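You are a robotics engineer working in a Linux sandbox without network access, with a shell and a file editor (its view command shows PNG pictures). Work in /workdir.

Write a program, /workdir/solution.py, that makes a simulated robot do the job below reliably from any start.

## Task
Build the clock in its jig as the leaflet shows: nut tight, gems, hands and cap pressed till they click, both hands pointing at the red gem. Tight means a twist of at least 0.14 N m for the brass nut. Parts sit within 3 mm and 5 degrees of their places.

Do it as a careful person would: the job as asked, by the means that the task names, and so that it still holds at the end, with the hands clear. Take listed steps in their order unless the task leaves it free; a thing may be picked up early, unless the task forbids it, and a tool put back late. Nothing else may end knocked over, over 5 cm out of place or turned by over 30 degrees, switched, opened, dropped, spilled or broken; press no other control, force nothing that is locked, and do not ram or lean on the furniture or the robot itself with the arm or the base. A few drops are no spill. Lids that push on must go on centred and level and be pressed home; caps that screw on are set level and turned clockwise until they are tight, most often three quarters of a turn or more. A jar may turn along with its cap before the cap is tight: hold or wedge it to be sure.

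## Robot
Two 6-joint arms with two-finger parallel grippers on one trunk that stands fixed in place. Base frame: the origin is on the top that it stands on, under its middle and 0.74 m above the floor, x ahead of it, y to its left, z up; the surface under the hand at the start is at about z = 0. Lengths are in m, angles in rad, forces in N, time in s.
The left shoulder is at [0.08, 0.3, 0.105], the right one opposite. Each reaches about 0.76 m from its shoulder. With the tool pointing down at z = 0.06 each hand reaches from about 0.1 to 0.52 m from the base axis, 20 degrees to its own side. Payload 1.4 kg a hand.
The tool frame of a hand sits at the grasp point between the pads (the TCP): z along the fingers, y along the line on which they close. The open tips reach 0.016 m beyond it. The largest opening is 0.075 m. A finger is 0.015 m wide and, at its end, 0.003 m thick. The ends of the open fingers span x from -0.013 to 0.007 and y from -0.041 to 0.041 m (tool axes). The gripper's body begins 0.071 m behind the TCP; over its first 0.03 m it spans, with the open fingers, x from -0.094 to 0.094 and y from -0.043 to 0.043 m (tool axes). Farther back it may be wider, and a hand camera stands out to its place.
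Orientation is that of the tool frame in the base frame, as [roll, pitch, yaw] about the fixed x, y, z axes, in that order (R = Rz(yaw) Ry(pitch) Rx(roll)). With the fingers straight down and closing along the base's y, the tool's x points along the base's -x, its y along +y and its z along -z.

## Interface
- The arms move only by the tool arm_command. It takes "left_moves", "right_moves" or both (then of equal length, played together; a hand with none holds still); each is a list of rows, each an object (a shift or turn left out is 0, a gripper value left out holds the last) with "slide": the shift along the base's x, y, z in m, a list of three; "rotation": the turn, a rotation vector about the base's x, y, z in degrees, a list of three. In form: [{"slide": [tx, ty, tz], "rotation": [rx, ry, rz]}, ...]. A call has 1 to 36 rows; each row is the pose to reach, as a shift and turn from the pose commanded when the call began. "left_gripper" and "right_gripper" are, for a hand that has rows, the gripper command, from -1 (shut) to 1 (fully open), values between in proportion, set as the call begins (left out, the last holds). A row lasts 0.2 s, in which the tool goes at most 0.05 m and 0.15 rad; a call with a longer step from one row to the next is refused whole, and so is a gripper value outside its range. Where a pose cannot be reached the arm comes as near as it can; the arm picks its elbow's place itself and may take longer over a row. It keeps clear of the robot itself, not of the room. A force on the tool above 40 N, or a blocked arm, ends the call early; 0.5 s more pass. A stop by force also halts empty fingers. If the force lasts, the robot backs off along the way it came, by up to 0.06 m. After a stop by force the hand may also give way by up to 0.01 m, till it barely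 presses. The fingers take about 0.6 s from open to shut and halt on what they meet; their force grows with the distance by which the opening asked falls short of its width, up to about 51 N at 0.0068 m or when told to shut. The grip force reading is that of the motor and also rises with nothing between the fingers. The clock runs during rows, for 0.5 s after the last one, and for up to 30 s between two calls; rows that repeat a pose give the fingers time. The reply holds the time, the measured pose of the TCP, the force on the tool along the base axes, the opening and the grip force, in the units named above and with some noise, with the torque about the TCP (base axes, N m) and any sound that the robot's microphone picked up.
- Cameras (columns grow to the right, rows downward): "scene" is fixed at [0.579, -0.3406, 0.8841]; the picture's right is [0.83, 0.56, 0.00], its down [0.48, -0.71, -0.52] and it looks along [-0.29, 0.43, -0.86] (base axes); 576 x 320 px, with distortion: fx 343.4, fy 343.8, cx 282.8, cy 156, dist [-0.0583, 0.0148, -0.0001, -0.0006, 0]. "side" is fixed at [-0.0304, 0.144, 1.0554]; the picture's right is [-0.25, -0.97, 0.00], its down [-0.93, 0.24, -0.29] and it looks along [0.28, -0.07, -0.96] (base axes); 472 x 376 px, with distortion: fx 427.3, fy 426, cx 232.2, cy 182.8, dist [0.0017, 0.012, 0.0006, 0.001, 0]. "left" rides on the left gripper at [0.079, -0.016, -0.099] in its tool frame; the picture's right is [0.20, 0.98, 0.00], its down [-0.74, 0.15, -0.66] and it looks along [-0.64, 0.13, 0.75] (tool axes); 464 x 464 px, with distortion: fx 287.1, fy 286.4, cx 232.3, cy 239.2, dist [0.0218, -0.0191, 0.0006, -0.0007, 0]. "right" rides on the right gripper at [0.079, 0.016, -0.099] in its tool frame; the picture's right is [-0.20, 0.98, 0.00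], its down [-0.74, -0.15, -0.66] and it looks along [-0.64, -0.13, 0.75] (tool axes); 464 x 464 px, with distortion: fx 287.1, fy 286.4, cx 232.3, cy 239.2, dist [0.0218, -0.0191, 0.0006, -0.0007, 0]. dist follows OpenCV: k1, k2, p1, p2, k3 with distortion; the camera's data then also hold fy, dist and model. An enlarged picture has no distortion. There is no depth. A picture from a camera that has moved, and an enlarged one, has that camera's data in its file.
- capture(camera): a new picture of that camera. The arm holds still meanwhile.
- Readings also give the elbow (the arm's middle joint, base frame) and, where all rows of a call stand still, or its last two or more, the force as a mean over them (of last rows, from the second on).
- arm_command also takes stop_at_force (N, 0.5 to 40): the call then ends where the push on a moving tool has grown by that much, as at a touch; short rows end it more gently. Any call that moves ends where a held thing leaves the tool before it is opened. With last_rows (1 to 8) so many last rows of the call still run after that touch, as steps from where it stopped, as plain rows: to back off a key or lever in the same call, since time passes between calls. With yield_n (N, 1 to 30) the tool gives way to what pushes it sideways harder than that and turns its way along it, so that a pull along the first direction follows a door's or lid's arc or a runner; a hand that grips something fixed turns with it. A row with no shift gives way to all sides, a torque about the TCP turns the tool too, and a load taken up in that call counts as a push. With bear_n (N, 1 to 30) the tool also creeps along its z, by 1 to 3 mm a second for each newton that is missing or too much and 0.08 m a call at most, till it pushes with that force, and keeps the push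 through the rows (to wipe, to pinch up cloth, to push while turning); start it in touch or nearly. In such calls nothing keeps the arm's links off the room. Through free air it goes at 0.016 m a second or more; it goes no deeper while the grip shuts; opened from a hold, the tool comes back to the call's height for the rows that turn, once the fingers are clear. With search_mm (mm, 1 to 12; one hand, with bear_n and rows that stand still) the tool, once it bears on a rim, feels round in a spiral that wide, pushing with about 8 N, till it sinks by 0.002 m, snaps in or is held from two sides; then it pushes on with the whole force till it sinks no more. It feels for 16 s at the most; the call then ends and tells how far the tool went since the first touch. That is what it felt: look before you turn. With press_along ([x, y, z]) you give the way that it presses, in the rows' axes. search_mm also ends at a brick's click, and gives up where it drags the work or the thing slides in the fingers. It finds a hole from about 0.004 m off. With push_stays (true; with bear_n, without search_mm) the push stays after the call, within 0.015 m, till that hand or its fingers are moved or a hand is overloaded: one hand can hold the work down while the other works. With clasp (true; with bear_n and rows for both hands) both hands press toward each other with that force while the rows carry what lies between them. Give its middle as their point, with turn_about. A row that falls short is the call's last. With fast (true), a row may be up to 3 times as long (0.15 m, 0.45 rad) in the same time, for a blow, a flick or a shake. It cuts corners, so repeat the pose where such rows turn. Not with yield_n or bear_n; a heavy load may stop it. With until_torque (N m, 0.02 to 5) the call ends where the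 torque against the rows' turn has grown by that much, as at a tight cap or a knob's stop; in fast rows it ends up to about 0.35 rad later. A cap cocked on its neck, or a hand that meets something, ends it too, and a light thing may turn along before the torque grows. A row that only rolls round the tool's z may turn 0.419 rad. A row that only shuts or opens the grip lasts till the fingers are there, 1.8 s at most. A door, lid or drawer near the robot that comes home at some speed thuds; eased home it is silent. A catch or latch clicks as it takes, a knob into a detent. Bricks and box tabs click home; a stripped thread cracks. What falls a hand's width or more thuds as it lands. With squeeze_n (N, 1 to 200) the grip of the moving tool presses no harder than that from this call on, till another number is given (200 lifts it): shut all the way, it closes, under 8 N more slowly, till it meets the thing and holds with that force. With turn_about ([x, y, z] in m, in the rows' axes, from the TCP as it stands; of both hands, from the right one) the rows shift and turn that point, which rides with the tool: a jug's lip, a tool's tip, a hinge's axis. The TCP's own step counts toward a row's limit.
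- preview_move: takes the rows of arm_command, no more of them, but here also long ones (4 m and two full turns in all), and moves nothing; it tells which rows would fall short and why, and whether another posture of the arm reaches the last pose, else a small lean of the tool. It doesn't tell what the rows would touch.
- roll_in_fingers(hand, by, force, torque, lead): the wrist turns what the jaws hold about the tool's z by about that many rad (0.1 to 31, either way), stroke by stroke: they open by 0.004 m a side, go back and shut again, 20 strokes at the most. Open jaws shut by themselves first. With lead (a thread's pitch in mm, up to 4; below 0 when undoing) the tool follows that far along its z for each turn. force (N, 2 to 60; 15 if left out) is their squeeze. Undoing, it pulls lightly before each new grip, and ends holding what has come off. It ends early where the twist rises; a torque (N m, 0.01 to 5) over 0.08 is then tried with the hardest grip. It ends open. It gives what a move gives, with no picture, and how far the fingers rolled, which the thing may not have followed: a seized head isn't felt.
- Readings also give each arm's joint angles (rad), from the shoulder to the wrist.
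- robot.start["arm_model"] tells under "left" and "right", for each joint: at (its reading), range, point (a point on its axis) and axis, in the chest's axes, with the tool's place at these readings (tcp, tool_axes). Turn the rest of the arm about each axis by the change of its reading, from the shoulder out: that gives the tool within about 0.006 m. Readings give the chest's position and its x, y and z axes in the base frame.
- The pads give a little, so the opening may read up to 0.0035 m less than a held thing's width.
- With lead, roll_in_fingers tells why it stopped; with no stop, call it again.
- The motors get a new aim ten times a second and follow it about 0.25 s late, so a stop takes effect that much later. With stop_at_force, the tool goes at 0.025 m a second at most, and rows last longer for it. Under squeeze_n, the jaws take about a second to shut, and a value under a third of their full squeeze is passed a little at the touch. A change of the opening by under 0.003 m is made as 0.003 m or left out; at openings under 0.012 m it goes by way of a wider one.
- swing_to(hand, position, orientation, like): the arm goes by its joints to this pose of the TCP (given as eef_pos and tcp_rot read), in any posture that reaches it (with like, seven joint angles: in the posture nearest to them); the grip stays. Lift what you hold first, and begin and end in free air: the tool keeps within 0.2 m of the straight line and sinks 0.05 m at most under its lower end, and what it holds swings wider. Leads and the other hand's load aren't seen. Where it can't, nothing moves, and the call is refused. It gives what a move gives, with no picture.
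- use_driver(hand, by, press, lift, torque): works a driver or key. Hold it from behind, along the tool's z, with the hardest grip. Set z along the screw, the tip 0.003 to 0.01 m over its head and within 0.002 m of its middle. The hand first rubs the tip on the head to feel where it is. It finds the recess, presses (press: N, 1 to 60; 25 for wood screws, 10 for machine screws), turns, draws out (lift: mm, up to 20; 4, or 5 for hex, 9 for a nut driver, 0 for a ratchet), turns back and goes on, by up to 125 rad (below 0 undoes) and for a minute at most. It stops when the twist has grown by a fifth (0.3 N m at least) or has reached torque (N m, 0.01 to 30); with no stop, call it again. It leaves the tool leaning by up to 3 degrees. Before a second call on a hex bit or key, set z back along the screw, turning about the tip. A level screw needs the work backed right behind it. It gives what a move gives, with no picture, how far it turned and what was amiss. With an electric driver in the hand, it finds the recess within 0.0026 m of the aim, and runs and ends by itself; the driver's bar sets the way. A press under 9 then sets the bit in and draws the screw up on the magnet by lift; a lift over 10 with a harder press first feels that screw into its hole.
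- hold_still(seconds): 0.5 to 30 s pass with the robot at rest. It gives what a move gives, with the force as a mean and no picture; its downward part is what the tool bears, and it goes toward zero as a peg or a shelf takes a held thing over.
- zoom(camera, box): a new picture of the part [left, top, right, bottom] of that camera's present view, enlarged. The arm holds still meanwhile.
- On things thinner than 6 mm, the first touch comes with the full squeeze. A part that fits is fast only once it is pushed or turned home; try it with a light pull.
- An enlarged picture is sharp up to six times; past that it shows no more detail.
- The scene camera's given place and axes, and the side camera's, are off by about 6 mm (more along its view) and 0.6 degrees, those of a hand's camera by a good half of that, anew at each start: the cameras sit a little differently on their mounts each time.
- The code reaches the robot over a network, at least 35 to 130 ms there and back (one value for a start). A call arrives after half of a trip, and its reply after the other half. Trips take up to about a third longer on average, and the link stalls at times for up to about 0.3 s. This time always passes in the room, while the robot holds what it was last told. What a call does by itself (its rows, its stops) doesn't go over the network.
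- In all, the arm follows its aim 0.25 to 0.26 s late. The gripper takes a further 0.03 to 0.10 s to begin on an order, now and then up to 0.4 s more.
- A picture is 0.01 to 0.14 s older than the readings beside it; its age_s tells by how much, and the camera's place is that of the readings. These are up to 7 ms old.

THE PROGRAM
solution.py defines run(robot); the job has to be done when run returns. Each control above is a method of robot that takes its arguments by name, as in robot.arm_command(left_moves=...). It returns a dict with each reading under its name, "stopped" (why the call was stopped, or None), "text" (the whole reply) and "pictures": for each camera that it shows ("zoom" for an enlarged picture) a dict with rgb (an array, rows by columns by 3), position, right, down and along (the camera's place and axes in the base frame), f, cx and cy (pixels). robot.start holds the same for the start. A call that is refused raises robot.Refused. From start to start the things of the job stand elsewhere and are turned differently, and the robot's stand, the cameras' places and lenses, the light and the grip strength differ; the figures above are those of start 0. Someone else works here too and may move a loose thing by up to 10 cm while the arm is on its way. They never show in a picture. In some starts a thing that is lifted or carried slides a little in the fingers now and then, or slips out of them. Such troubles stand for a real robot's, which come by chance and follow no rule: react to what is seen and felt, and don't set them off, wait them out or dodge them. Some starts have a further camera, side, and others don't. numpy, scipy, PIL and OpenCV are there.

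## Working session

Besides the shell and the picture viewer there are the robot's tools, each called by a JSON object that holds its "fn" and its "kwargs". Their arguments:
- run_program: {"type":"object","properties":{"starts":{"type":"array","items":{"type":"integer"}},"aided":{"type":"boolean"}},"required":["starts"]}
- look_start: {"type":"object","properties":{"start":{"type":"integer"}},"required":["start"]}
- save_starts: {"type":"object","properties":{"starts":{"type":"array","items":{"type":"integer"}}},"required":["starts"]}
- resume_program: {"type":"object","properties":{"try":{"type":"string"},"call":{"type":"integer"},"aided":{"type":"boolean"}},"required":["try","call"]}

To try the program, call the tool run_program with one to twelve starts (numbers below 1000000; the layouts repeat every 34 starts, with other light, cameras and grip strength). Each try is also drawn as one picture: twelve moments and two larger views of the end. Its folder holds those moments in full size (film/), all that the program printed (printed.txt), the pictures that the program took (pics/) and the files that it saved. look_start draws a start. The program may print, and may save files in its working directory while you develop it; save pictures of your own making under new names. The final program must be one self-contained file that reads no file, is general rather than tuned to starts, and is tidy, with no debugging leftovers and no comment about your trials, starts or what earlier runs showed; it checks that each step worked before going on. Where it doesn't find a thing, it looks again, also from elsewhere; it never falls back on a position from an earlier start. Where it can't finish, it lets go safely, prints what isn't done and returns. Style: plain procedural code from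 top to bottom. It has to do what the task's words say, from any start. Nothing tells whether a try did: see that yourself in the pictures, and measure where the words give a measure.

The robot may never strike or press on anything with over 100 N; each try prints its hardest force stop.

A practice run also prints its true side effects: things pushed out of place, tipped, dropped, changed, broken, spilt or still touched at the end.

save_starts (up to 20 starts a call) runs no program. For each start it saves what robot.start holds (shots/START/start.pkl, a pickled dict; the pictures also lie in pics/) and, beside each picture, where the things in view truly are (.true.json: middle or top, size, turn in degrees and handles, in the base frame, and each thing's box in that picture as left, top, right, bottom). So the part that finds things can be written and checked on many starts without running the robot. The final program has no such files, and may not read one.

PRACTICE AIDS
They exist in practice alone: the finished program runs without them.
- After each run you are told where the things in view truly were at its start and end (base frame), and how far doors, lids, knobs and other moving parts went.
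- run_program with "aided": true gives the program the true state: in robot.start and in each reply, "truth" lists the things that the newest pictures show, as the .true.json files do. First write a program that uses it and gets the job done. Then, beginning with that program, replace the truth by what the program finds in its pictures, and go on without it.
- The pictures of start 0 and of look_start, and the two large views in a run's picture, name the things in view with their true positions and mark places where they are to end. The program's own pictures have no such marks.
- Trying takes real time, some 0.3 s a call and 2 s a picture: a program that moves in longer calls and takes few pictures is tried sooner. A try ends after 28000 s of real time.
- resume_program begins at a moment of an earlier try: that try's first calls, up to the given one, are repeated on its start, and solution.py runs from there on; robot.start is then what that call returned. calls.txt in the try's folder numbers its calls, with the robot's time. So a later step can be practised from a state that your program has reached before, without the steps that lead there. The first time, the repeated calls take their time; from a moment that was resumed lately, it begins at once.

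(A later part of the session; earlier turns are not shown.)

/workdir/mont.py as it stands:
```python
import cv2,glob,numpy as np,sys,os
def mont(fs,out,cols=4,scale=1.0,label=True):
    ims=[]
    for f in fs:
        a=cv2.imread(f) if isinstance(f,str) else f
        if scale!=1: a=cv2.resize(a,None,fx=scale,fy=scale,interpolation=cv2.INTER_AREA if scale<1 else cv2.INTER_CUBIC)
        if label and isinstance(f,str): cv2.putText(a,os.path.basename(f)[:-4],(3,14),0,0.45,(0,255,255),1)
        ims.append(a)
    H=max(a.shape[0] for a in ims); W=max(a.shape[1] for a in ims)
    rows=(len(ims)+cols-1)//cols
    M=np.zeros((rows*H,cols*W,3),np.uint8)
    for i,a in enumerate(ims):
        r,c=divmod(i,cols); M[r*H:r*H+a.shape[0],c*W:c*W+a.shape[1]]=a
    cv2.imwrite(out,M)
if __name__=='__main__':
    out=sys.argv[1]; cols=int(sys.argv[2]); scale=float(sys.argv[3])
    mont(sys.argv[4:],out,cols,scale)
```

```bash
cd /workdir; cat > cam0.py <<'E'
import numpy as np, cv2, pickle, json
from scipy.spatial.transform import Rotation as Rot
def mk(p):
    R=np.array([p['right'],p['down'],p['along']],float).T
    u,_,vt=np.linalg.svd(R); R=u@vt
    T=np.eye(4); T[:3,:3]=R; T[:3,3]=p['position']
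    K=np.array([[p['f'],0,p['cx']],[0,p.get('fy',p['f']),p['cy']],[0,0,1.]])
    return dict(T=T,K=K,d=np.array(p.get('dist',[0]*5),float),rgb=p.get('rgb'))
def load(f):
    p=json.load(open(f[:-4]+'.json')); p['rgb']=cv2.imread(f)[:,:,::-1].copy(); return mk(p)
def project(c,P,T=None):
    T=c['T'] if T is None else T
    Q=(np.asarray(P,float)-T[:3,3])@T[:3,:3]
    z=np.maximum(Q[...,2],1e-3); x=Q[...,0]/z; y=Q[...,1]/z
    k1,k2,p1,p2,_=c['d']; r2=np.minimum(x*x+y*y,2.5); g=1+k1*r2+k2*r2*r2
    xd=x*g+2*p1*x*y+p2*(r2+2*x*x); yd=y*g+p1*(r2+2*y*y)+2*p2*x*y
    return np.stack([xd*c['K'][0,0]+c['K'][0,2],yd*c['K'][1,1]+c['K'][1,2]],-1)
def rays(c,uv,T=None):
    T=c['T'] if T is None else T
    n=cv2.undistortPoints(np.asarray(uv,float).reshape(-1,1,2),c['K'],c['d']).reshape(-1,2)
    return np.c_[n,np.ones(len(n))]@T[:3,:3].T
def on_plane(c,uv,z,T=None):
    T=c['T'] if T is None else T
    r=rays(c,uv,T); return T[:3,3]+r*((z-T[2,3])/r[:,2])[:,None]
def ortho(c,centre,half,res,T=None,F=None):
    n=int(2*half/res); g=(np.arange(n)-(n-1)/2)*res
    X,Y=np.meshgrid(g,g); P=np.stack([-Y,-X,0*X],-1)   # up=+x, left=+y
    P=P+centre if F is None else (P+centre)@F[:3,:3].T+F[:3,3]
    m=project(c,P,T).astype(np.float32)
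    return cv2.remap(c['rgb'],m[...,0],m[...,1],cv2.INTER_CUBIC)
E
cat > t1.py <<'E'
from cam0 import *
from mont import mont
am,T,log=pickle.load(open('runs/006_start0/cal.pkl','rb'))
D=np.array(T['clock dial']['centre'])+[0,0,0.002]
ims=[]
for s,p in log[:8]:
    c=mk(p); ims.append(c['rgb'][:,:,::-1].copy())
for s,p in log[:8]:
    c=mk(p); ims.append(ortho(c,D,0.116,0.0005)[:,:,::-1].copy())
mont(ims,'v/a.png',8,0.53)
E
python3 t1.py
```

```text
(no output)
```

View /workdir/v/a.png

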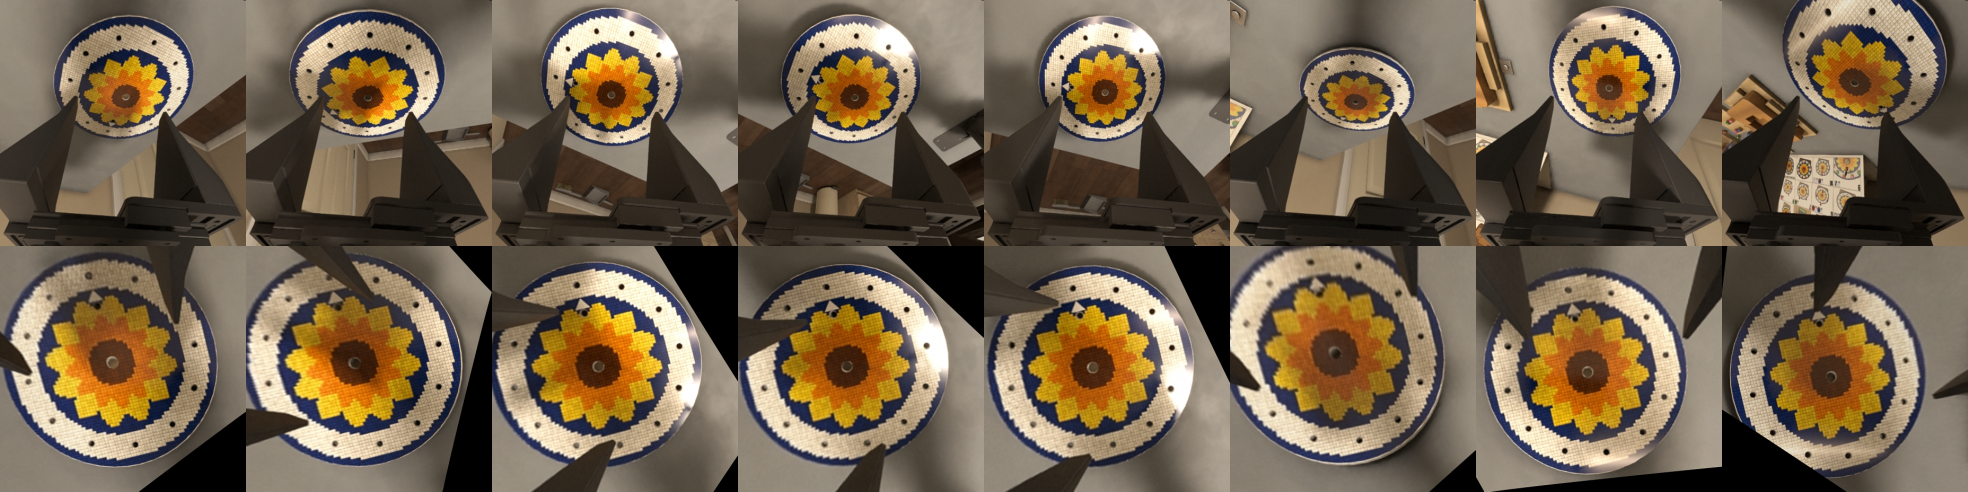

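```bash
cd /workdir; cat > t1.py <<'E'
from cam0 import *
from scipy.optimize import least_squares
am,T,log=pickle.load(open('runs/006_start0/cal.pkl','rb'))
D=np.array(T['clock dial']['centre'])+[0,0,0.002]
# rough: holes in the ortho picture
def holes(c):
    o=ortho(c,D,0.13,0.0005).astype(np.float32); n=o.shape[0]
    g=o.mean(2); yl=((o[...,0]-o[...,2])/(o.sum(2)+1)>0.3)&(g>40)
    m=cv2.morphologyEx(yl.astype(np.uint8),cv2.MORPH_CLOSE,np.ones((9,9),np.uint8))
    k,lab,st,ce=cv2.connectedComponentsWithStats(m); i=1+np.argmax(st[1:,4]); cc=ce[i]
    dog=cv2.GaussianBlur(g,(0,0),3)/(cv2.medianBlur(g.astype(np.uint8),25)+1.)
    wh=cv2.medianBlur(o.min(2).astype(np.uint8),25)>90
    mk_=((dog<0.72)&wh).astype(np.uint8)
    k,lab,st,ce=cv2.connectedComponentsWithStats(mk_)
    P=[]
    for j in range(1,k):
        d=(ce[j]-cc)*0.0005; r=np.hypot(*d)
        if 0.065<r<0.088 and 20<st[j,4]<160 and max(st[j,2:4])<16:
            xy=-(ce[j][::-1]-(n-1)/2)*0.0005
            a=np.degrees(np.arctan2(-d[0],-d[1]))
            P.append((D+[xy[0],xy[1],0],a,r))
    return P
c=mk(log[3][1]); H=holes(c); print([(round(a),round(r,4)) for _,a,r in H])
def pnp(c,H,Rr=0.076):
    idx=[round((a-14)/30) for _,a,r in H]
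    M=np.array([[Rr*np.cos(np.radians(30*i)),Rr*np.sin(np.radians(30*i)),0] for i in idx])
    uv=project(c,np.array([h[0] for h in H]))
    F0=np.eye(4); F0[:3,3]=D; F0[:3,:3]=Rot.from_euler('z',14,degrees=True).as_matrix()
    def F(x):
        G=F0.copy(); G[:3,:3]=Rot.from_rotvec(x[:3]).as_matrix()@G[:3,:3]; G[:3,3]+=x[3:]; return G
    s=least_squares(lambda x:(project(c,M@F(x)[:3,:3].T+F(x)[:3,3])-uv).ravel(),np.zeros(6),loss='soft_l1',x_scale=[1,1,1,.1,.1,.1])
    return F(s.x),np.std(s.fun)
res=0.0002
os=[]
for s,p in log:
    c=mk(p); H=holes(c)
    if len(H)<7: continue
    F,e=pnp(c,H)
    if e<0.5: os.append(ortho(c,np.zeros(3),0.1,res,F=F))
print(len(os))
m=np.median(np.array(os),0).astype(np.uint8)
cv2.imwrite('v/dial.png',m[:,:,::-1])
E
python3 t1.py
```

```text
[(13, np.float64(0.0768)), (-18, np.float64(0.0775)), (-47, np.float64(0.0789)), (45, np.float64(0.0753)), (-76, np.float64(0.0791)), (-104, np.float64(0.0784)), (105, np.float64(0.0794)), (-133, np.float64(0.0765)), (135, np.float64(0.0783)), (-164, np.float64(0.0756)), (165, np.float64(0.0767)), (-155, np.float64(0.0815))]
7
```

View /workdir/v/dial.png

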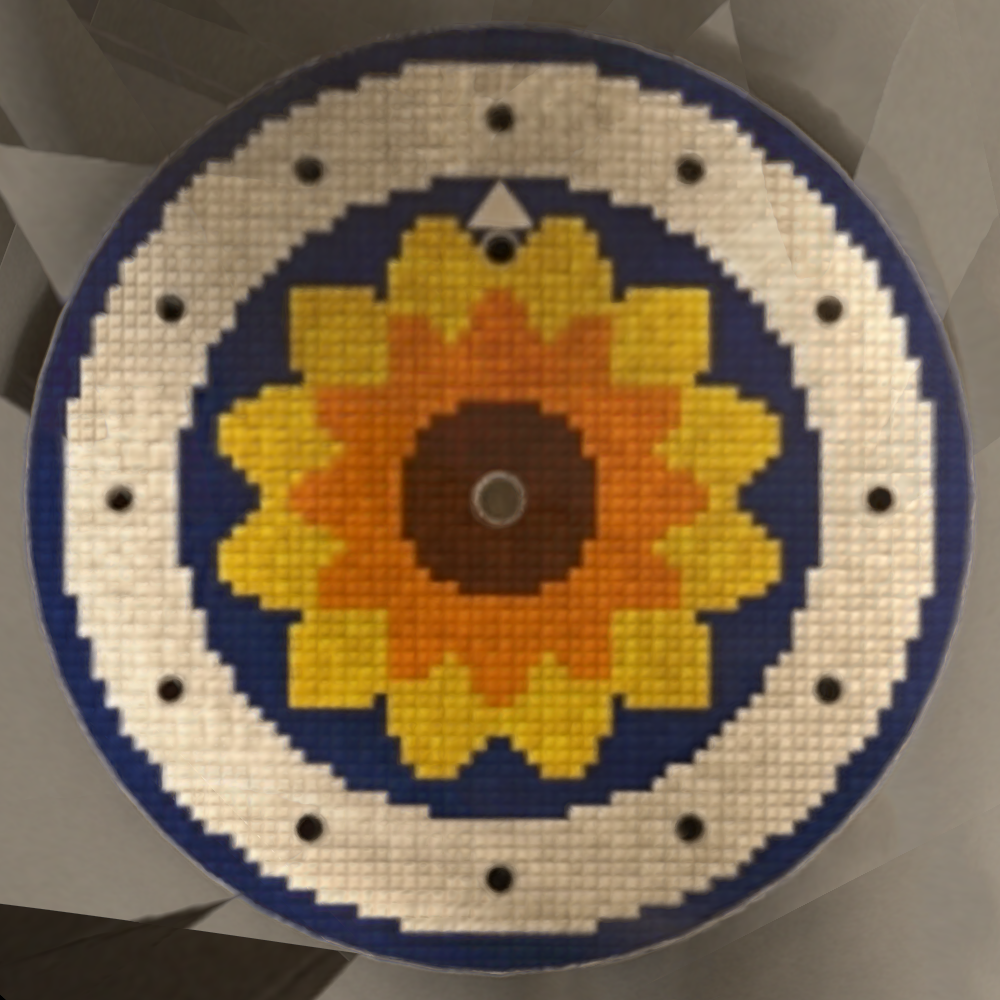

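```bash
cd /workdir
cat > t2.py <<'E'
import cv2,numpy as np
m=cv2.imread('v/dial.png')[:,:,::-1].astype(float)
cs=190/68/0.2
ref={'w':[215,200,180],'b':[35,40,85],'y':[200,150,10],'o':[195,90,10],'n':[70,35,15]}
def f(c): c=np.array(c,float); return np.r_[c/c.sum()*3,np.log(c.sum())*0.3]
G=[]
for i in range(68):
    row=''
    for j in range(68):
        y,x=499.5+(i-33.5)*cs,499.5+(j-33.5)*cs
        c=m[int(y)-3:int(y)+4,int(x)-3:int(x)+4].reshape(-1,3).mean(0)
        row+=min(ref,key=lambda k:np.linalg.norm(f(c)-f(ref[k]))) if np.hypot(i-33.5,j-33.5)<33.6 else 'b'
    G.append(list(row))
G=np.array(G)
A=[np.rot90(g,k) for g in (G,G.T) for k in range(4)]
import collections
Q=np.array([[collections.Counter(a[i,j] for a in A).most_common(1)[0][0] for j in range(68)] for i in range(68)])
print([(int(i),int(j),G[i,j],Q[i,j]) for i,j in zip(*np.nonzero(G!=Q))].__len__())
I,J=np.mgrid[:68,:68]; r=np.hypot(I-33.5,J-33.5)*190/68; a=np.arctan2(I-33.5,J-33.5)
for k in 'nwyo': print(k,r[Q==k].min(),r[Q==k].max())
print('b',sorted(set(np.round(r[Q=='b'],1)))[:1],r[(Q=='b')&(r<70)].max(),r[(Q=='b')&(r>70)].min(), r[(Q=='n')].max())
best=[]
for name,inside,rng,fn in (('yellow',np.isin(Q,list('yon')),r<64,lambda p:np.abs(np.sin(6*a))**p),('orange',np.isin(Q,list('on')),r<64,lambda p:np.abs(np.cos(6*a))**p)):
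    b=min((( ((r<r0+dr*fn(p))!=inside)[rng].sum(),r0,dr,p) for r0 in np.arange(20,55,.25) for dr in np.arange(5,25,.25) for p in (.5,.6,.7,.8,1,1.5,2)))
    print(name,b)
np.save('v/Q.npy',Q)
E
python3 t2.py
```

```text
226
n 5.927218607004883 76.85093477941949
w 1.9757395356682945 93.86322459193403
y 33.58757210636101 57.29644653438054
o 19.4587777401837 40.73091397134584
b [np.float64(49.4)] 64.35575391745276 88.02579295248351 76.85093477941949
yellow (np.int64(12), np.float64(47.0), np.float64(10.5), 1.5)
orange (np.int64(20), np.float64(29.75), np.float64(11.25), 0.7)
```

```bash
cd /workdir; cat > t3.py <<'E'
import numpy as np
Q=np.load('v/Q.npy')
I,J=np.mgrid[:68,:68]; r=np.hypot(I-33.5,J-33.5)*190/68; a=np.arctan2(I-33.5,J-33.5)
rng=(r<64)&(r>10)
tri=np.abs(((a*6/np.pi)%1)*2-1)
for name,inside,fns in (('yellow',np.isin(Q,list('yon')),dict(s=np.abs(np.sin(6*a)),t=1-tri,c=1-np.abs(np.cos(6*a)))),('orange',np.isin(Q,list('on')),dict(s=np.abs(np.cos(6*a)),t=tri,c=1-np.abs(np.sin(6*a))))):
  for k,f in fns.items():
    b=min((( ((r<r0+dr*f**p)!=inside)[rng].sum(),r0,dr,p) for r0 in np.arange(25,52,.25) for dr in np.arange(5,20,.25) for p in (.4,.5,.6,.7,.8,1,1.2,1.5,2)))
    print(name,k,b)
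print(r[(Q=='n')&(r<30)].max(), r[(Q=='o')].min(), r[(Q=='w')&(r>55)].min(),r[(Q=='b')&(r<70)].max(), np.sort(r[(Q=='w')&(r<90)])[-1], np.sort(r[(Q=='b')&(r>70)])[0])
print('\n'.join(''.join(x) for x in Q[34:58,34:58]))
E
python3 t3.py
```

```text
yellow s (np.int64(0), np.float64(47.0), np.float64(10.5), 1.5)
yellow t (np.int64(0), np.float64(46.25), np.float64(12.0), 0.7)
yellow c (np.int64(0), np.float64(46.5), np.float64(11.75), 0.4)
orange s (np.int64(8), np.float64(29.75), np.float64(11.25), 0.7)
orange t (np.int64(8), np.float64(29.75), np.float64(11.75), 0.6)
orange c (np.int64(8), np.float64(29.75), np.float64(12.25), 0.4)
21.733134892351238 19.4587777401837 55.637330482802604 64.35575391745276 89.86900549571543 88.02579295248351
wwnnnnnooooooooyywbbbbbw
wnnnnnnoooooooyyyywbbbbw
nnnnnnooooooyyyyyyywbbbw
nnnnnnoooooyyyyyyyyywbbw
nnnnnoooooooyyyyyyyywbww
nnnnoooooooooyyyyyyywbww
nnoooooooooooyyyyyywbbww
oooooooooooooyyyywbbbwww
ooooooooyyyyyynbbbbbbwww
ooooooooyyyyyyywbbbbbwww
ooooooooyyyyyyywbbbbwwww
oooyooooyyyyyyywbbbbwwww
ooyyyoooyyyyyyywbbbwwwww
ooyyyyyyyyyyyyywbbbwwwwn
oyyyyyyynyyyyyywbbwwwwww
yyyyyyyybwwwwwwbwwwwwwww
yyyyyyyybbbbbbbwwwwwwwww
wyyyyyywbbbbbbbwwwwwwwww
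bwyyyyybbbbbbbwwwwwwwwww
bbwyyywbbbbbwwwwwwwwwwww
bbbwwwbbbbbwwwwwwwwwwwww
bbbbbbbbwwwwwwwwwwwwwwwb
bbbbwwwwwwwwwwwwwwwwwwwb
wwwwwwwwwwwwwnwwwwwwwwbb
```

```bash
cd /workdir
cat > t4.py <<'E'
from cam0 import *
from scipy.optimize import least_squares
import sys
PAL=np.array([[35,40,85],[215,200,180],[200,150,10],[195,90,10],[70,35,15]],float)
def mosaic(x,y):
    x=(np.floor(x/.0028)+.5)*2.8; y=(np.floor(y/.0028)+.5)*2.8
    r=np.hypot(x,y); a=6*np.arctan2(y,x)
    return np.select([r<19.4,r<29.75+11.25*np.abs(np.cos(a))**.7,r<47+10.5*np.abs(np.sin(a))**1.5,(r>64.4)&(r<87.3)],[4,3,2,1],0)
def dial_edges():
    g=np.arange(-33,34)*.0028; X,Y=[v.ravel() for v in np.meshgrid(g,g+.0014)]
    P=np.r_[np.c_[X,Y,0*X],np.c_[Y,X,0*X]]; N=np.repeat([[1,0,0],[0,1,0.]],len(X),0)
    a=mosaic(*(P-N*.0014).T[:2]); b=mosaic(*(P+N*.0014).T[:2]); k=a!=b
    return P[k],N[k],a[k],b[k]
P,N,A,B=dial_edges()
def twist(x):
    T=np.eye(4); T[:3,:3]=Rot.from_rotvec(x[:3]).as_matrix(); T[:3,3]=x[3:]; return T
def ap(T,P): return P@T[:3,:3].T+T[:3,3]
def sample(img,uv): 
    return cv2.remap(img,uv[...,0].astype(np.float32),uv[...,1].astype(np.float32),cv2.INTER_LINEAR,borderMode=cv2.BORDER_REPLICATE)
def feat(rgb):
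    s=rgb.sum(-1,keepdims=True)+30
    return np.concatenate([rgb/s*3,np.log(s)*0.6],-1)
def coarse(c,F):
    # dense match on blurred colour features
    g=np.arange(-.09,.0901,.003); X,Y=[v.ravel() for v in np.meshgrid(g,g)]; k=np.hypot(X,Y)<.09; X,Y=X[k],Y[k]
    G=np.c_[X,Y,0*X]
    gg=(np.arange(400)-199.5)*.0005; XX,YY=np.meshgrid(gg,gg); tm=feat(PAL)[mosaic(XX,YY)].astype(np.float32)
    f=feat(c['rgb'].astype(np.float32))
    pxm=c['K'][0,0]/np.linalg.norm(F[:3,3]-c['T'][:3,3])
    for sg in (.008,.004,.002):
        t=sample(cv2.GaussianBlur(tm,(0,0),sg/.0005),(G[None,:,:2]/.0005+199.5))[0]
        fb=cv2.GaussianBlur(f,(0,0),sg*pxm)
        def res(x):
            d=sample(fb,project(c,ap(F@twist(x),G))[None])[0]-t
            return np.r_[(d-np.median(d,0)).ravel(),x[:3]*5]
        def jac(x): return np.array([(res(x+e)-res(x-e))/(2*e.sum()) for e in np.diag([.01]*3+[.0005]*3)]).T
        s=least_squares(res,np.zeros(6),jac=jac,loss='cauchy',f_scale=.2,x_scale=[1,1,1,.1,.1,.1],max_nfev=12)
        F=F@twist(s.x)
    return F
def fine(c,F):
    img=c['rgb'].astype(np.float32); s=np.linspace(-1,1,9)*.0018
    for it in range(5):
        uv=project(c,ap(F,P[:,None]+N[:,None]*s[:,None])); pr=sample(img,uv)
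        a=pr[:,:2].mean(1); b=pr[:,-2:].mean(1); d=b-a
        e=PAL[B]-PAL[A]; cs=(d*e).sum(1)/np.linalg.norm(e,axis=1)/(np.linalg.norm(d,axis=1)+1e-6)
        ok=(cs>.9)&(np.linalg.norm(d,axis=1)>25)&(uv.min((1,2))>0)&(uv.max((1,2))<463)
        t=np.clip(((pr-a[:,None])*d[:,None]).sum(2)/((d*d).sum(1)[:,None]+1e-6),0,1)
        off=(.5-t.mean(1))*(s[1]-s[0])*len(s)
        tgt=project(c,ap(F,P+N*off[:,None]))[ok]
        tg=project(c,ap(F,P+np.cross(N,[0,0,1])*.001))-project(c,ap(F,P)); n=(tg[:,::-1]*[1,-1]/np.linalg.norm(tg,axis=1)[:,None])[ok]
        r=least_squares(lambda x:((project(c,ap(F@twist(x),P[ok]))-tgt)*n).sum(1),np.zeros(6),loss='cauchy',f_scale=.5,x_scale=[1,1,1,.1,.1,.1])
        F=F@twist(r.x)
    return F,ok.sum(),np.median(abs(r.fun))
if __name__=='__main__':
  for run in ('006_start0','006_start2','006_start34'):
    am,T,log=pickle.load(open(f'runs/{run}/cal.pkl','rb'))
    F0=twist(np.r_[0,0,np.radians(T['clock dial']['yaw']+90),np.array(T['clock dial']['centre'])+[0,0,.002]])
    out=[]
    for s,p in log:
        c=mk(p); F=coarse(c,F0); F,n,e=fine(c,F)
        d=np.linalg.inv(F0)@F
        if run=='006_start0': print(n,round(e,2),np.round(Rot.from_matrix(d[:3,:3]).as_rotvec(degrees=True),1),np.round(d[:3,3]*1000,1),s['left_joint angles'])
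        if n>250 and e<.35: out.append((s,c['T'],np.linalg.inv(F)@c['T']))
    print(run,len(out))
    pickle.dump((am,F0,out),open(f'v/{run}.pkl','wb'))
E
time python3 t4.py
```

```text
605 0.08 [ 1.9 -3.4 -0.1] [3.8 5.1 6.8] [-0.293, 0.002, 0.0, 1.813, 1.208, 1.744, 0.148]
612 0.09 [ 2.2 -3.4  0.1] [5.4 5.8 6.9] [-0.335, -0.024, 0.0, 1.892, 1.114, 1.787, 0.771]
645 0.09 [ 3.2 -2.6 -0.1] [ 6.3 11.9  5.8] [-0.613, 0.021, 0.0, 1.801, 1.236, 1.492, 1.314]
626 0.09 [ 3.1 -2.4 -0.5] [ 6.5 10.9  3. ] [-0.518, 0.19, 0.0, 1.606, 1.417, 1.574, 1.66]
631 0.1 [ 3.  -2.2 -0.4] [ 4.8 11.9  2. ] [-0.609, 0.264, 0.0, 1.454, 1.52, 1.473, 1.201]
550 0.07 [ 2.  -3.1 -0.1] [ 3.8  6.7 12.6] [-0.41, -0.443, 0.0, 2.087, 1.129, 1.576, 0.096]
652 0.1 [ 2.3 -2.3 -0.3] [-1.5 11.6  3.1] [-0.525, 0.241, 0.0, 1.471, 1.515, 1.429, -0.628]
628 0.1 [ 2.6 -1.9 -0.4] [-4.2 15.2  1. ] [-0.614, 0.271, 0.0, 1.567, 1.484, 1.262, -1.468]
631 0.08 [ 2.5 -2.6 -0.4] [ 2.7 15.4  6.4] [-0.435, 0.04, 0.0, 1.639, 1.457, 1.553, -1.689]
627 0.08 [ 2.5 -2.3 -0.1] [-0.5 15.1  4.4] [-0.574, 0.087, 0.0, 1.597, 1.473, 1.436, -1.176]
619 0.1 [ 2.  -3.2 -0.2] [2.1 5.3 7. ] [-0.321, -0.033, 0.0, 1.88, 1.131, 1.669, -0.168]
624 0.08 [ 1.9 -2.9 -0.6] [2.5 3.4 1.7] [-0.26, 0.367, 0.0, 1.398, 1.511, 1.78, 0.328]
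632 0.09 [ 1.8 -3.  -0.4] [2.1 4.7 2.3] [-0.302, 0.365, 0.0, 1.398, 1.511, 1.754, 0.284]
632 0.09 [ 1.9 -3.  -0.3] [2.  5.3 2.2] [-0.309, 0.363, 0.0, 1.396, 1.513, 1.744, 0.278]
638 0.09 [ 2.  -3.  -0.2] [2.7 5.2 2.2] [-0.314, 0.361, 0.0, 1.4, 1.513, 1.744, 0.382]
633 0.09 [ 2.  -3.  -0.1] [2.7 5.2 2.2] [-0.323, 0.361, 0.0, 1.4, 1.511, 1.744, 0.435]
634 0.08 [ 2.  -3.  -0.2] [3.6 4.7 2.6] [-0.33, 0.325, 0.0, 1.41, 1.515, 1.726, 0.606]
570 0.08 [ 1.6 -3.3  0.2] [ 1.9  5.9 11.1] [-0.318, -0.354, 0.0, 2.161, 0.956, 1.698, 0.012]
593 0.1 [ 3.2 -1.9 -0.2] [-4.1 15.2  4.1] [-0.785, -0.073, 0.0, 1.965, 1.129, 1.108, -0.92]
637 0.09 [ 3.  -1.5 -0.8] [-5.  15.8  0.3] [-0.724, 0.234, 0.0, 1.531, 1.527, 1.201, -1.484]
639 0.09 [ 3.  -1.6 -0.7] [-4.6 16.3  0.7] [-0.695, 0.232, 0.0, 1.531, 1.525, 1.229, -1.496]
649 0.08 [ 1.8 -3.2 -0.1] [1.  8.3 7.2] [-0.269, 0.026, 0.0, 1.815, 1.244, 1.682, -0.918]
630 0.1 [ 2.7 -1.9 -0.3] [-2.4 12.9  2.5] [-0.663, 0.195, 0.0, 1.518, 1.506, 1.333, -0.642]
625 0.08 [ 2.8 -2.8 -0.3] [2.5 8.7 4.4] [-0.524, 0.148, 0.0, 1.616, 1.375, 1.461, 0.173]
594 0.09 [ 1.5 -3.5 -0.1] [4.3 3.3 5.9] [-0.194, 0.045, 0.0, 1.766, 1.269, 1.841, 0.255]
627 0.08 [ 3.1 -2.7  0. ] [ 3.1 10.8  7. ] [-0.653, -0.075, 0.0, 1.904, 1.136, 1.391, 0.508]
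621 0.11 [ 2.7 -2.6 -0.3] [6.4 8.  2.2] [-0.431, 0.291, 0.0, 1.408, 1.515, 1.623, 1.185]
615 0.1 [ 2.7 -2.6 -0.5] [6.8 7.8 2. ] [-0.424, 0.291, 0.0, 1.419, 1.515, 1.641, 1.307]
591 0.08 [ 2.1 -3.4 -0.1] [ 6.2  4.9 11.6] [-0.333, -0.304, 0.0, 2.079, 1.047, 1.73, 0.895]
666 0.1 [ 2.4 -2.6 -0.2] [0.1 8.  2. ] [-0.475, 0.339, 0.0, 1.464, 1.44, 1.545, 0.056]
657 0.1 [ 2.1 -2.9 -0.5] [0.1 7.7 4.7] [-0.431, 0.171, 0.0, 1.663, 1.316, 1.525, -0.548]
598 0.08 [ 3.3 -1.2 -0.6] [-6.3 18.6  0.2] [-0.838, 0.141, 0.0, 1.611, 1.522, 1.171, -1.733]
642 0.08 [ 1.2 -3.1 -0.3] [2.8 7.5 7.1] [-0.108, 0.065, 0.0, 1.752, 1.377, 1.855, -1.438]
582 0.07 [ 1.9 -2.6 -0.3] [ 0.9 10.9  4.9] [-0.34, 0.173, 0.0, 1.536, 1.522, 1.665, -1.323]
625 0.09 [ 2.3 -2.8 -0. ] [1.  9.8 5.2] [-0.489, 0.108, 0.0, 1.677, 1.332, 1.484, -0.302]
657 0.09 [ 2.7 -2.3 -0.2] [-1.2  9.6  1.4] [-0.586, 0.379, 0.0, 1.408, 1.515, 1.408, -0.075]
006_start0 36
006_start2 36
006_start34 36
real	0m45.227s
user	1m27.633s
sys	0m0.435s
```

```bash
cd /workdir; cat > t5.py <<'E'
from cam0 import *
from t4 import twist
from scipy.optimize import least_squares
np.set_printoptions(precision=2,suppress=True,linewidth=160)
J=[0,1,3,4,5,6]
def rot_about(p,a,t):
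    T=np.eye(4); T[:3,:3]=Rot.from_rotvec(a*t).as_matrix(); T[:3,3]=p-T[:3,:3]@p; return T
def chain(m,q):
    T=np.eye(4); T[2,3]=0.105; ps=[];As=[]
    for j in J:
        p=np.array(m['point'][j]);a=np.array(m['axis'][j]);a/=np.linalg.norm(a)
        ps.append(T[:3,:3]@p+T[:3,3]); As.append(T[:3,:3]@a)
        T=T@rot_about(p,a,q[j]-m['at'][j])
    E=np.eye(4); E[:3,:3]=np.array(m['tool_axes']).T; E[:3,3]=m['tcp']
    return np.array(ps),np.array(As),T@E
def torques(ps,As,T):
    pts=[((ps[1]+ps[2])/2,1.4,1),((ps[2]+ps[3])/2,1.0,2),(ps[4],.45,3),(ps[5],.35,4),(T[:3,3]-.1*T[:3,2],.7,5)]
    return np.array([sum(m*np.cross(c-ps[i],[0,0,-9.81])@As[i] for c,m,k in pts if k>=i) for i in range(6)])
if __name__=='__main__':
  for run in ('006_start0','006_start2','006_start34'):
    am,F0,out=pickle.load(open(f'v/{run}.pkl','rb')); m=am['left']
    pre=[]; prev=np.array(m['at'])[J]
    for s,Tc,Tt in out:
        q=np.array(s['left_joint angles']); ps,As,T=chain(m,q)
        Tr=np.eye(4); Tr[:3,:3]=Rot.from_euler('xyz',s['left_tcp_rot']).as_matrix(); Tr[:3,3]=s['left_eef_pos']
        pre.append((ps,As,torques(ps,As,T),np.tanh((q[J]-prev)/.02),Tc,Tt,np.linalg.inv(T)@Tr)); prev=q[J]
    print(run,'fk err',np.abs([p[6][:3,3] for p in pre]).max(0)*1000,'torque',np.mean([p[2] for p in pre],0),np.std([p[2] for p in pre],0))
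    for use in ((1,0,0),(0,1,0),(1,1,0),(1,1,1)):
        def res(x,prior=True):
            r=[]
            for ps,As,tq,sg,Tc,Tt,_ in pre:
                d=x[:6]*use[0]+x[6:12]*tq*use[1]+x[24:30]*sg*use[2]
                E=np.eye(4)
                for i in range(6): E=E@rot_about(ps[i],As[i],d[i])
                D=np.linalg.inv(F0@twist(x[18:24]*[0,0,1,1,1,0])@Tt)@E@Tc@twist(x[12:18])
                r.append(np.r_[Rot.from_matrix(D[:3,:3]).as_rotvec(degrees=True)*3,D[:3,3]*1000])
            r=np.array(r)
            return np.r_[r.ravel(),x[:12]/.05,x[12:15]/.02,x[15:18]/.01,x[18:21]/.004,x[21:24]/.0003,x[24:]/.02] if prior else r
        s=least_squares(res,np.zeros(30)); x=s.x; r=res(x,False)
        print(use,'rms deg',r[:,:3].std(0)/3,'mm',r[:,3:].std(0),'\n  off',np.degrees(x[:6]),'flex',np.degrees(x[6:12]),'back',np.degrees(x[24:]),'mount',np.degrees(x[12:15]),x[15:18]*1000)
E
time python3 t5.py
```

```text
006_start0 fk err [0.44 0.55 0.51] torque [ 0.    6.    4.91 -0.03 -0.01  0.  ] [0.   1.44 0.23 0.24 0.18 0.04]
(1, 0, 0) rms deg [0.18 0.19 0.17] mm [0.92 2.03 1.15] 
  off [ 0.28  2.09 -2.03  2.99 -1.99 -0.38] flex [-0. -0. -0.  0. -0. -0.] back [0. 0. 0. 0. 0. 0.] mount [0.12 0.27 0.12] [1.69 0.75 5.38]
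(0, 1, 0) rms deg [1.36 0.59 0.55] mm [1.74 1.89 3.62] 
  off [0. 0. 0. 0. 0. 0.] flex [ 0.    0.14  0.34 -0.58 -0.14 -5.46] back [0. 0. 0. 0. 0. 0.] mount [ 0.55 -1.4   0.18] [ 3.26  9.18 -1.5 ]
(1, 1, 0) rms deg [0.19 0.16 0.18] mm [0.74 1.11 0.85] 
  off [  0.24   2.36 -13.82   3.5   -2.02  -0.29] flex [-0.    0.02  2.22 -1.17 -1.23 -1.41] back [0. 0. 0. 0. 0. 0.] mount [-0.04  0.23  0.14] [ 1.63 -0.6   6.89]
(1, 1, 1) rms deg [0.17 0.15 0.13] mm [0.63 1.   0.79] 
  off [  0.25   2.35 -13.61   3.36  -2.02  -0.28] flex [-0.    0.03  2.21 -1.32 -1.4  -1.55] back [-0.17 -0.04 -0.03 -0.07 -0.07 -0.08] mount [-0.1   0.23  0.11] [ 1.7 -0.1  6.5]
006_start2 fk err [0.64 0.54 0.48] torque [ 0.    8.34  4.95  0.05 -0.03  0.  ] [0.   1.16 0.21 0.19 0.19 0.04]
(1, 0, 0) rms deg [0.16 0.23 0.18] mm [0.71 0.64 0.46] 
  off [-0.82  0.16 -0.22 -0.3  -1.4   3.63] flex [-0. -0. -0. -0. -0.  0.] back [0. 0. 0. 0. 0. 0.] mount [ 0.31  0.21 -0.43] [-3.43  2.27 -0.2 ]
(0, 1, 0) rms deg [0.92 0.39 0.37] mm [0.96 1.97 0.97] 
  off [0. 0. 0. 0. 0. 0.] flex [ 0.    0.01 -0.16  1.27  1.55 -3.02] back [0. 0. 0. 0. 0. 0.] mount [ 0.75  2.1  -3.89] [-10.57   0.42   0.98]
(1, 1, 0) rms deg [0.13 0.16 0.19] mm [0.63 0.59 0.47] 
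  off [-0.82  0.3  -2.26 -0.2  -1.39  3.61] flex [ 0.   -0.01  0.35  0.4   0.42 -2.88] back [0. 0. 0. 0. 0. 0.] mount [ 0.43  0.24 -0.44] [-3.48  1.71  0.02]
(1, 1, 1) rms deg [0.1  0.14 0.09] mm [0.44 0.43 0.33] 
  off [-0.83  0.25 -2.11 -0.17 -1.38  3.65] flex [ 0.    0.01  0.32  0.23  0.29 -1.67] back [-0.14 -0.02  0.05 -0.06 -0.13 -0.15] mount [ 0.36  0.23 -0.46] [-3.46  1.79 -0.11]
006_start34 fk err [0.51 0.56 0.54] torque [ 0.    6.    4.91 -0.03 -0.01  0.  ] [0.   1.44 0.23 0.24 0.18 0.04]
(1, 0, 0) rms deg [0.18 0.2  0.16] mm [0.88 2.01 1.12] 
  off [ 0.23  2.02 -1.92  2.96 -2.03 -0.39] flex [ 0. -0. -0. -0.  0. -0.] back [0. 0. 0. 0. 0. 0.] mount [0.04 0.13 0.13] [1.75 0.14 2.94]
(0, 1, 0) rms deg [1.4  0.58 0.56] mm [1.67 1.91 3.61] 
  off [0. 0. 0. 0. 0. 0.] flex [ 0.    0.14  0.36 -0.6  -0.06 -5.41] back [0. 0. 0. 0. 0. 0.] mount [ 0.49 -1.57  0.19] [ 3.44  8.5  -3.89]
(1, 1, 0) rms deg [0.18 0.17 0.17] mm [0.69 1.05 0.82] 
  off [  0.2    2.25 -14.05   3.5   -2.06  -0.32] flex [ 0.    0.03  2.28 -1.18 -1.16 -1.3 ] back [0. 0. 0. 0. 0. 0.] mount [-0.11  0.11  0.14] [ 1.66 -1.34  4.54]
(1, 1, 1) rms deg [0.16 0.15 0.13] mm [0.61 0.94 0.76] 
  off [  0.2    2.27 -13.69   3.37  -2.05  -0.33] flex [ 0.    0.03  2.24 -1.29 -1.32 -1.44] back [-0.17 -0.02  0.01 -0.05 -0.06 -0.06] mount [-0.16  0.11  0.12] [ 1.72 -0.86  4.19]
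real	0m10.201s
user	0m10.355s
sys	0m0.036s
```

```bash
cd /workdir
python3 - <<'E'
import pickle,numpy as np
np.set_printoptions(precision=4,suppress=True)
for s in (0,1,2,7):
  d=pickle.load(open(f'/workdir/shots/{s}/start.pkl','rb'))
  for h in ('left','right'):
    m=d['arm_model'][h]; P=np.array(m['point']); A=np.array(m['axis']); q=np.array(m['at']); R=np.array(m['tool_axes']).T; t=np.array(m['tcp'])
    u=P[3]-P[1]; f=P[4]-P[3]
    W=P[6]+A[6]*((P[5]-P[6])@A[6])
    k=W-P[4]
    el=lambda v:np.arctan2(v[2],v[0]/np.cos(q[0]))
    print(h,P[0],P[1],'L',np.linalg.norm(u).round(4),np.linalg.norm(f).round(4),np.linalg.norm(k).round(4),'ang',np.round([el(u)+q[1],el(f)+q[1]+q[3],el(k)+q[1]+q[3]+q[4]],4),'W',R.T@(W-t),d['chest position'])
E
```

```text
left [ 0.06    0.3    -0.0409] [0.08   0.2999 0.    ] L 0.2641 0.2523 0.0741 ang [1.5709 1.8109 1.57  ] W [-0.044  -0.     -0.1662] [0.0001, -0.0, 0.1049]
right [ 0.06   -0.3    -0.0409] [ 0.08   -0.2999  0.    ] L 0.2641 0.2522 0.0741 ang [1.5707 1.8109 1.5703] W [-0.044  -0.     -0.1662] [0.0001, -0.0, 0.1049]
left [ 0.06    0.3    -0.0409] [0.08   0.2999 0.    ] L 0.2641 0.2522 0.074 ang [1.5708 1.8107 1.5719] W [-0.0441  0.     -0.1663] [0.0, -0.0002, 0.105]
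right [ 0.06   -0.3    -0.0409] [ 0.08   -0.2999  0.    ] L 0.264 0.2523 0.074 ang [1.571  1.811  1.5708] W [-0.0441  0.     -0.1663] [0.0, -0.0002, 0.105]
left [ 0.06    0.3    -0.0409] [0.08   0.2999 0.    ] L 0.264 0.2523 0.074 ang [1.5709 1.8109 1.5714] W [-0.044  -0.     -0.1662] [0.0001, 0.0001, 0.105]
right [ 0.06   -0.3    -0.0409] [ 0.08   -0.2999  0.    ] L 0.264 0.2522 0.0739 ang [1.5707 1.811  1.57  ] W [-0.0439 -0.     -0.1663] [0.0001, 0.0001, 0.105]
left [ 0.06    0.3    -0.0409] [0.08   0.2999 0.    ] L 0.264 0.2522 0.074 ang [1.5707 1.8112 1.5701] W [-0.0439  0.     -0.1663] [0.0, 0.0, 0.1049]
right [ 0.06   -0.3    -0.0409] [ 0.08   -0.2999  0.    ] L 0.264 0.2522 0.074 ang [1.5709 1.8112 1.5704] W [-0.0439 -0.     -0.1663] [0.0, 0.0, 0.1049]
```

```bash
cd /workdir; mkdir -p src; cat > src/10_geometry.py <<'E'
"""Builds the sunflower clock of the leaflet with two arms and the cameras on their hands."""
import cv2
import numpy as np
from scipy.optimize import least_squares
from scipy.spatial.transform import Rotation

MM = 0.001
DEG = np.pi / 180
UP = np.array([0.0, 0.0, 1.0])
HANDS = ("left", "right")


class Trouble(Exception):
    """A step did not work."""


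# ---------------------------------------------------------------- poses (4 x 4 matrices)

def unit(v):
    return v / np.maximum(np.linalg.norm(v, axis=-1, keepdims=True), 1e-12)


def wrap(angle):
    return (angle + np.pi) % (2 * np.pi) - np.pi


def pose(rotation=None, position=(0, 0, 0)):
    T = np.eye(4)
    if rotation is not None:
        T[:3, :3] = rotation
    T[:3, 3] = position
    return T


def turn(vector):
    return cv2.Rodrigues(np.asarray(vector, float))[0]


def turn_of(rotation):
    return Rotation.from_matrix(rotation).as_rotvec()


def turn_onto(a, b):
    """The smallest rotation that takes direction a to direction b."""
    axis = np.cross(a, b)
    return turn(unit(axis) * np.arctan2(np.linalg.norm(axis), np.dot(a, b)))


def level(position, yaw=0.0):
    return pose(turn(UP * yaw), position)


def yaw_of(T):
    return np.arctan2(T[1, 0], T[0, 0])


def tilt_of(T):
    return np.arccos(np.clip(T[2, 2], -1, 1))


def inverse(T):
    return pose(T[:3, :3].T, -T[:3, :3].T @ T[:3, 3])


def placed(T, points):
    return np.asarray(points, float) @ T[:3, :3].T + T[:3, 3]


def shifted(T, shift):
    return pose(T[:3, :3], T[:3, 3] + shift)


def nudged(T, x):
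    """T turned about its own origin by x[:3] and shifted by x[3:], in the outer axes."""
    return pose(turn(x[:3]) @ T[:3, :3], T[:3, 3] + x[3:6])


def difference(A, B):
    """The turn and shift that take B to A."""
    return np.r_[turn_of(A[:3, :3] @ B[:3, :3].T), A[:3, 3] - B[:3, 3]]


def circle(radius, z=0.0, count=24):
    a = np.arange(count) * 2 * np.pi / count
    return np.c_[radius * np.cos(a), radius * np.sin(a), np.full(count, z)]


E
cat > src/20_arm.py <<'E'
# ---------------------------------------------------------------- the arms

ARM_BASE = {"left": np.array([0.06, 0.3, 0.0]), "right": np.array([0.06, -0.3, 0.0])}
SHOULDER_OUT, SHOULDER_UP = 0.02, 0.105
UPPER_ARM, FOREARM, FOREARM_RISE, WRIST_LINK = 0.2640, 0.2522, 1.8110, 0.0740
WRIST_IN_TOOL = np.array([-0.044, 0.0, -0.1663])
FINGERS_DOWN = np.diag([-1.0, 1.0, -1.0])
JOINT_LOW = np.array([-2.5, -1.536, 0.035, -1.536, -1.536, -2.059])
JOINT_HIGH = np.array([2.5, 2.059, 3.054, 1.536, 1.536, 2.059])
FULL_GAP = 0.075

robot = None
reading = {}
joint_error = {hand: np.zeros(6) for hand in HANDS}
opening = {hand: FULL_GAP for hand in HANDS}


def joint_points(hand, q):
    """Shoulder, elbow, wrist joint and wrist centre. q: bearing, shoulder, elbow, wrist pitch, swing, roll."""
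    out = np.array([np.cos(q[0]), np.sin(q[0]), 0.0])
    points = [ARM_BASE[hand] + SHOULDER_OUT * out + SHOULDER_UP * UP]
    rises = (np.pi / 2 - q[1], FOREARM_RISE - q[1] - q[2], np.pi / 2 - q[1] - q[2] - q[3])
    for length, rise in zip((UPPER_ARM, FOREARM, WRIST_LINK), rises):
        points.append(points[-1] + length * (np.cos(rise) * out + np.sin(rise) * UP))
    return np.array(points)


def forward(hand, q):
    R = turn(UP * q[0]) @ turn([0, q[1] + q[2] + q[3] - np.pi, 0]) @ turn([q[4], 0, 0]) @ turn(UP * q[5]) @ FINGERS_DOWN
    return pose(R, joint_points(hand, q)[-1] - R @ WRIST_IN_TOOL)


def joints_for(hand, T):
    """The joint angles that put the tool at T, and the room left to the nearest limit (below 0: out of reach)."""
    wrist = placed(T, WRIST_IN_TOOL) - ARM_BASE[hand]
    bearing = np.arctan2(wrist[1], wrist[0])
    R = turn(-UP * bearing) @ T[:3, :3] @ FINGERS_DOWN
    pitch, swing, roll = np.arctan2(R[0, 2], R[2, 2]), -np.arcsin(np.clip(R[1, 2], -1, 1)), np.arctan2(R[1, 0], R[1, 1])
    out = np.hypot(wrist[0], wrist[1]) - SHOULDER_OUT + WRIST_LINK * np.sin(pitch)
    up = wrist[2] - SHOULDER_UP + WRIST_LINK * np.cos(pitch)
    span = np.hypot(out, up)
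    at_shoulder = np.arccos(np.clip((UPPER_ARM ** 2 + span ** 2 - FOREARM ** 2) / (2 * UPPER_ARM * span), -1, 1))
    at_wrist = np.arccos(np.clip((FOREARM ** 2 + span ** 2 - UPPER_ARM ** 2) / (2 * FOREARM * span), -1, 1))
    shoulder = np.pi / 2 - np.arctan2(up, out) - at_shoulder
    elbow = FOREARM_RISE - np.pi / 2 + at_shoulder + at_wrist
    q = np.array([bearing, shoulder, elbow, pitch + np.pi - shoulder - elbow, swing, roll])
    motor = q - joint_error[hand]
    stretch = at_shoulder + at_wrist - 0.3 if span < UPPER_ARM + FOREARM else -0.3 - 10 * (span - UPPER_ARM - FOREARM)
    return q, min(np.min(motor - JOINT_LOW), np.min(JOINT_HIGH - motor), stretch)


def corrected(hand, T, error=None):
    """Where the tool truly is when the motors read T."""
    return forward(hand, joints_for(hand, T)[0] + (joint_error[hand] if error is None else error))


def as_read(hand, T):
    return corrected(hand, T, -joint_error[hand])


def read_pose(hand):
    return pose(Rotation.from_euler("xyz", reading[hand + "_tcp_rot"]).as_matrix(), reading[hand + "_eef_pos"])


def tool(hand):
    return corrected(hand, read_pose(hand))


def hand_turn(heading, lean=0.0, side=0.0):
    """Fingers down with the camera looking along heading, then leaned ahead and aside."""
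    return turn(UP * heading) @ turn([side, 0, 0]) @ turn([0, -lean, 0]) @ FINGERS_DOWN


def call(control, **arguments):
    try:
        reply = getattr(robot, control)(**arguments)
    except robot.Refused as refusal:
        raise Trouble(f"{control} was refused: {refusal}")
    reading.update({key: value for key, value in reply.items() if key.startswith(HANDS)})
    return reply


def command(hand, steps, gap=None, **options):
    """One arm_command. Each step is a turn and a shift from the present pose."""
    rows = [{"rotation": (np.asarray(s[:3]) / DEG).tolist(), "slide": np.asarray(s[3:], float).tolist()} for s in steps]
    if gap is not None:
        opening[hand] = gap
        options[hand + "_gripper"] = float(np.clip(2 * gap / FULL_GAP - 1, -1, 1))
    return call("arm_command", **{hand + "_moves": rows}, **options)


def between(A, B, stride, twist=0.13):
    """Poses on the straight way from A to B, A left out."""
    d = difference(B, A)
    count = int(np.ceil(max(np.linalg.norm(d[3:]) / stride, np.linalg.norm(d[:3]) / twist, 1)))
    return [nudged(A, d * (i + 1) / count) for i in range(count)]


def follow(hand, poses, stride=0.04, rest=1, **options):
    """Takes the tool through these true poses."""
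    way = [read_pose(hand)]
    for T in poses:
        way += between(way[-1], as_read(hand, T), stride)
    way += way[-1:] * rest
    for first in range(0, len(way) - 1, 36):
        reply = command(hand, [difference(T, way[first]) for T in way[first + 1:first + 37]], **options)
        if reply["stopped"]:
            break
    return reply


E
cat > dev.py <<'E'
import pickle, time
LOG=open('log.txt','w')
def log(*a):
    print(*[np.round(x,4).tolist() if isinstance(x,np.ndarray) else (round(float(x),4) if isinstance(x,(float,np.floating)) else x) for x in a],file=LOG,flush=True)
E
cat > exp.py <<'E'
def jmove(hand,q):
    q0=joints_for(hand,tool(hand))[0]; n=int(np.ceil(np.abs(q-q0).max()/0.1))
    return follow(hand,[forward(hand,q0+(q-q0)*(i+1)/n) for i in range(n)])
def run(r):
    global robot
    robot=r; reading.update(r.start)
    shots=[]
    for hand,bs in (('left',(85,50,10,-30,-70)),('right',(-10,30,70))):
        T=tool(hand); follow(hand,[shifted(T,[-0.03,0,0.15-T[2,3]])])
        for b in bs:
            o=np.array([np.cos(b*DEG),np.sin(b*DEG),0])
            T=pose(hand_turn(b*DEG,3*DEG),ARM_BASE[hand]+0.21*o+0.175*UP)
            q,room=joints_for(hand,T); jmove(hand,q)
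            log(hand,b,room,difference(tool(hand),T))
            shots.append((hand,dict(reading),robot.capture(camera=hand)['pictures'][hand]))
        if hand=='left':
            for p,hd,ln in (((0.3,0.2,0.14),-20,0),((0.33,0.2,0.13),60,0),((0.3,0.3,0.14),-80,0),((0.25,0.45,0.14),30,0)):
                jmove(hand,joints_for(hand,pose(hand_turn(hd*DEG,ln*DEG),p))[0])
                shots.append((hand,dict(reading),robot.capture(camera=hand)['pictures'][hand]))
    pickle.dump((r.start['truth'],shots),open('shots.pkl','wb'))
    hand='right'; rng=np.random.default_rng(0)
    for k in range(5):
        T=pose(hand_turn(50*DEG,(10+5*k)*DEG),[0.25+0.02*k,-0.05,0.12]+rng.uniform(-.02,.02,3))
        follow(hand,[T])
        for i in range(6):
            d=difference(T,tool(hand)); log(k,i,np.round(d[:3]/DEG,2),np.round(d[3:]/MM,1))
            command(hand,[d,d] if k%2 else [np.r_[0,0,0,d[3:]]]*2)
        for i in range(2):
            call('hold_still',seconds=1); d=difference(T,tool(hand)); log('  still',np.round(d[:3]/DEG,2),np.round(d[3:]/MM,1))
E
cat > mk.sh <<'E'
#!/bin/bash
# mk.sh [experiment]: concatenates the sources into solution.py
cd /workdir
if [ -n "$1" ]; then cat src/*.py dev.py "$@" > solution.py; else cat src/*.py > solution.py; fi
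python3 -m py_compile solution.py
E
chmod +x mk.sh; ./mk.sh exp.py; python3 - <<'E'
import sys; sys.path.insert(0,'/workdir')
import pickle,numpy as np
import solution as s
for k in (0,5):
  d=pickle.load(open(f'/workdir/shots/{k}/start.pkl','rb')); s.reading.update(d)
  for h in s.HANDS:
    T=s.read_pose(h); q,room=s.joints_for(h,T); print(q.round(3),room,d[h+'_joint angles'],np.abs(s.forward(h,q)-T).max())
print(s.joints_for('left',s.pose(s.hand_turn(0,3*s.DEG),[0.27,0.3,0.175])))
E
```

```text
[-0.004  0.429  1.336  1.37  -0.01   0.014] 0.1664092899229379 [0.003, 0.429, 0.0, 1.335, 1.37, 1.56, 0.014] 2.220446049250313e-16
[0.006 0.071 1.729 1.334 0.009 0.002] 0.20180679666256984 [0.005, 0.072, 0.0, 1.73, 1.333, 1.562, -0.002] 1.1102230246251565e-16
[-0.006  0.435  1.271  1.428 -0.006  0.012] 0.10827576006237094 [0.005, 0.433, 0.0, 1.274, 1.426, 1.564, 0.012] 1.1102230246251565e-16
[ 0.004  0.433  1.272  1.427  0.006 -0.012] 0.10893636783804772 [0.003, 0.433, 0.0, 1.272, 1.428, 1.564, 0.012] 1.5092094240998222e-16
(array([ 0.        , -0.09834533,  1.71159142,  1.47598669, -0.        ,
        0.        ]), np.float64(0.06001330634107527))
```

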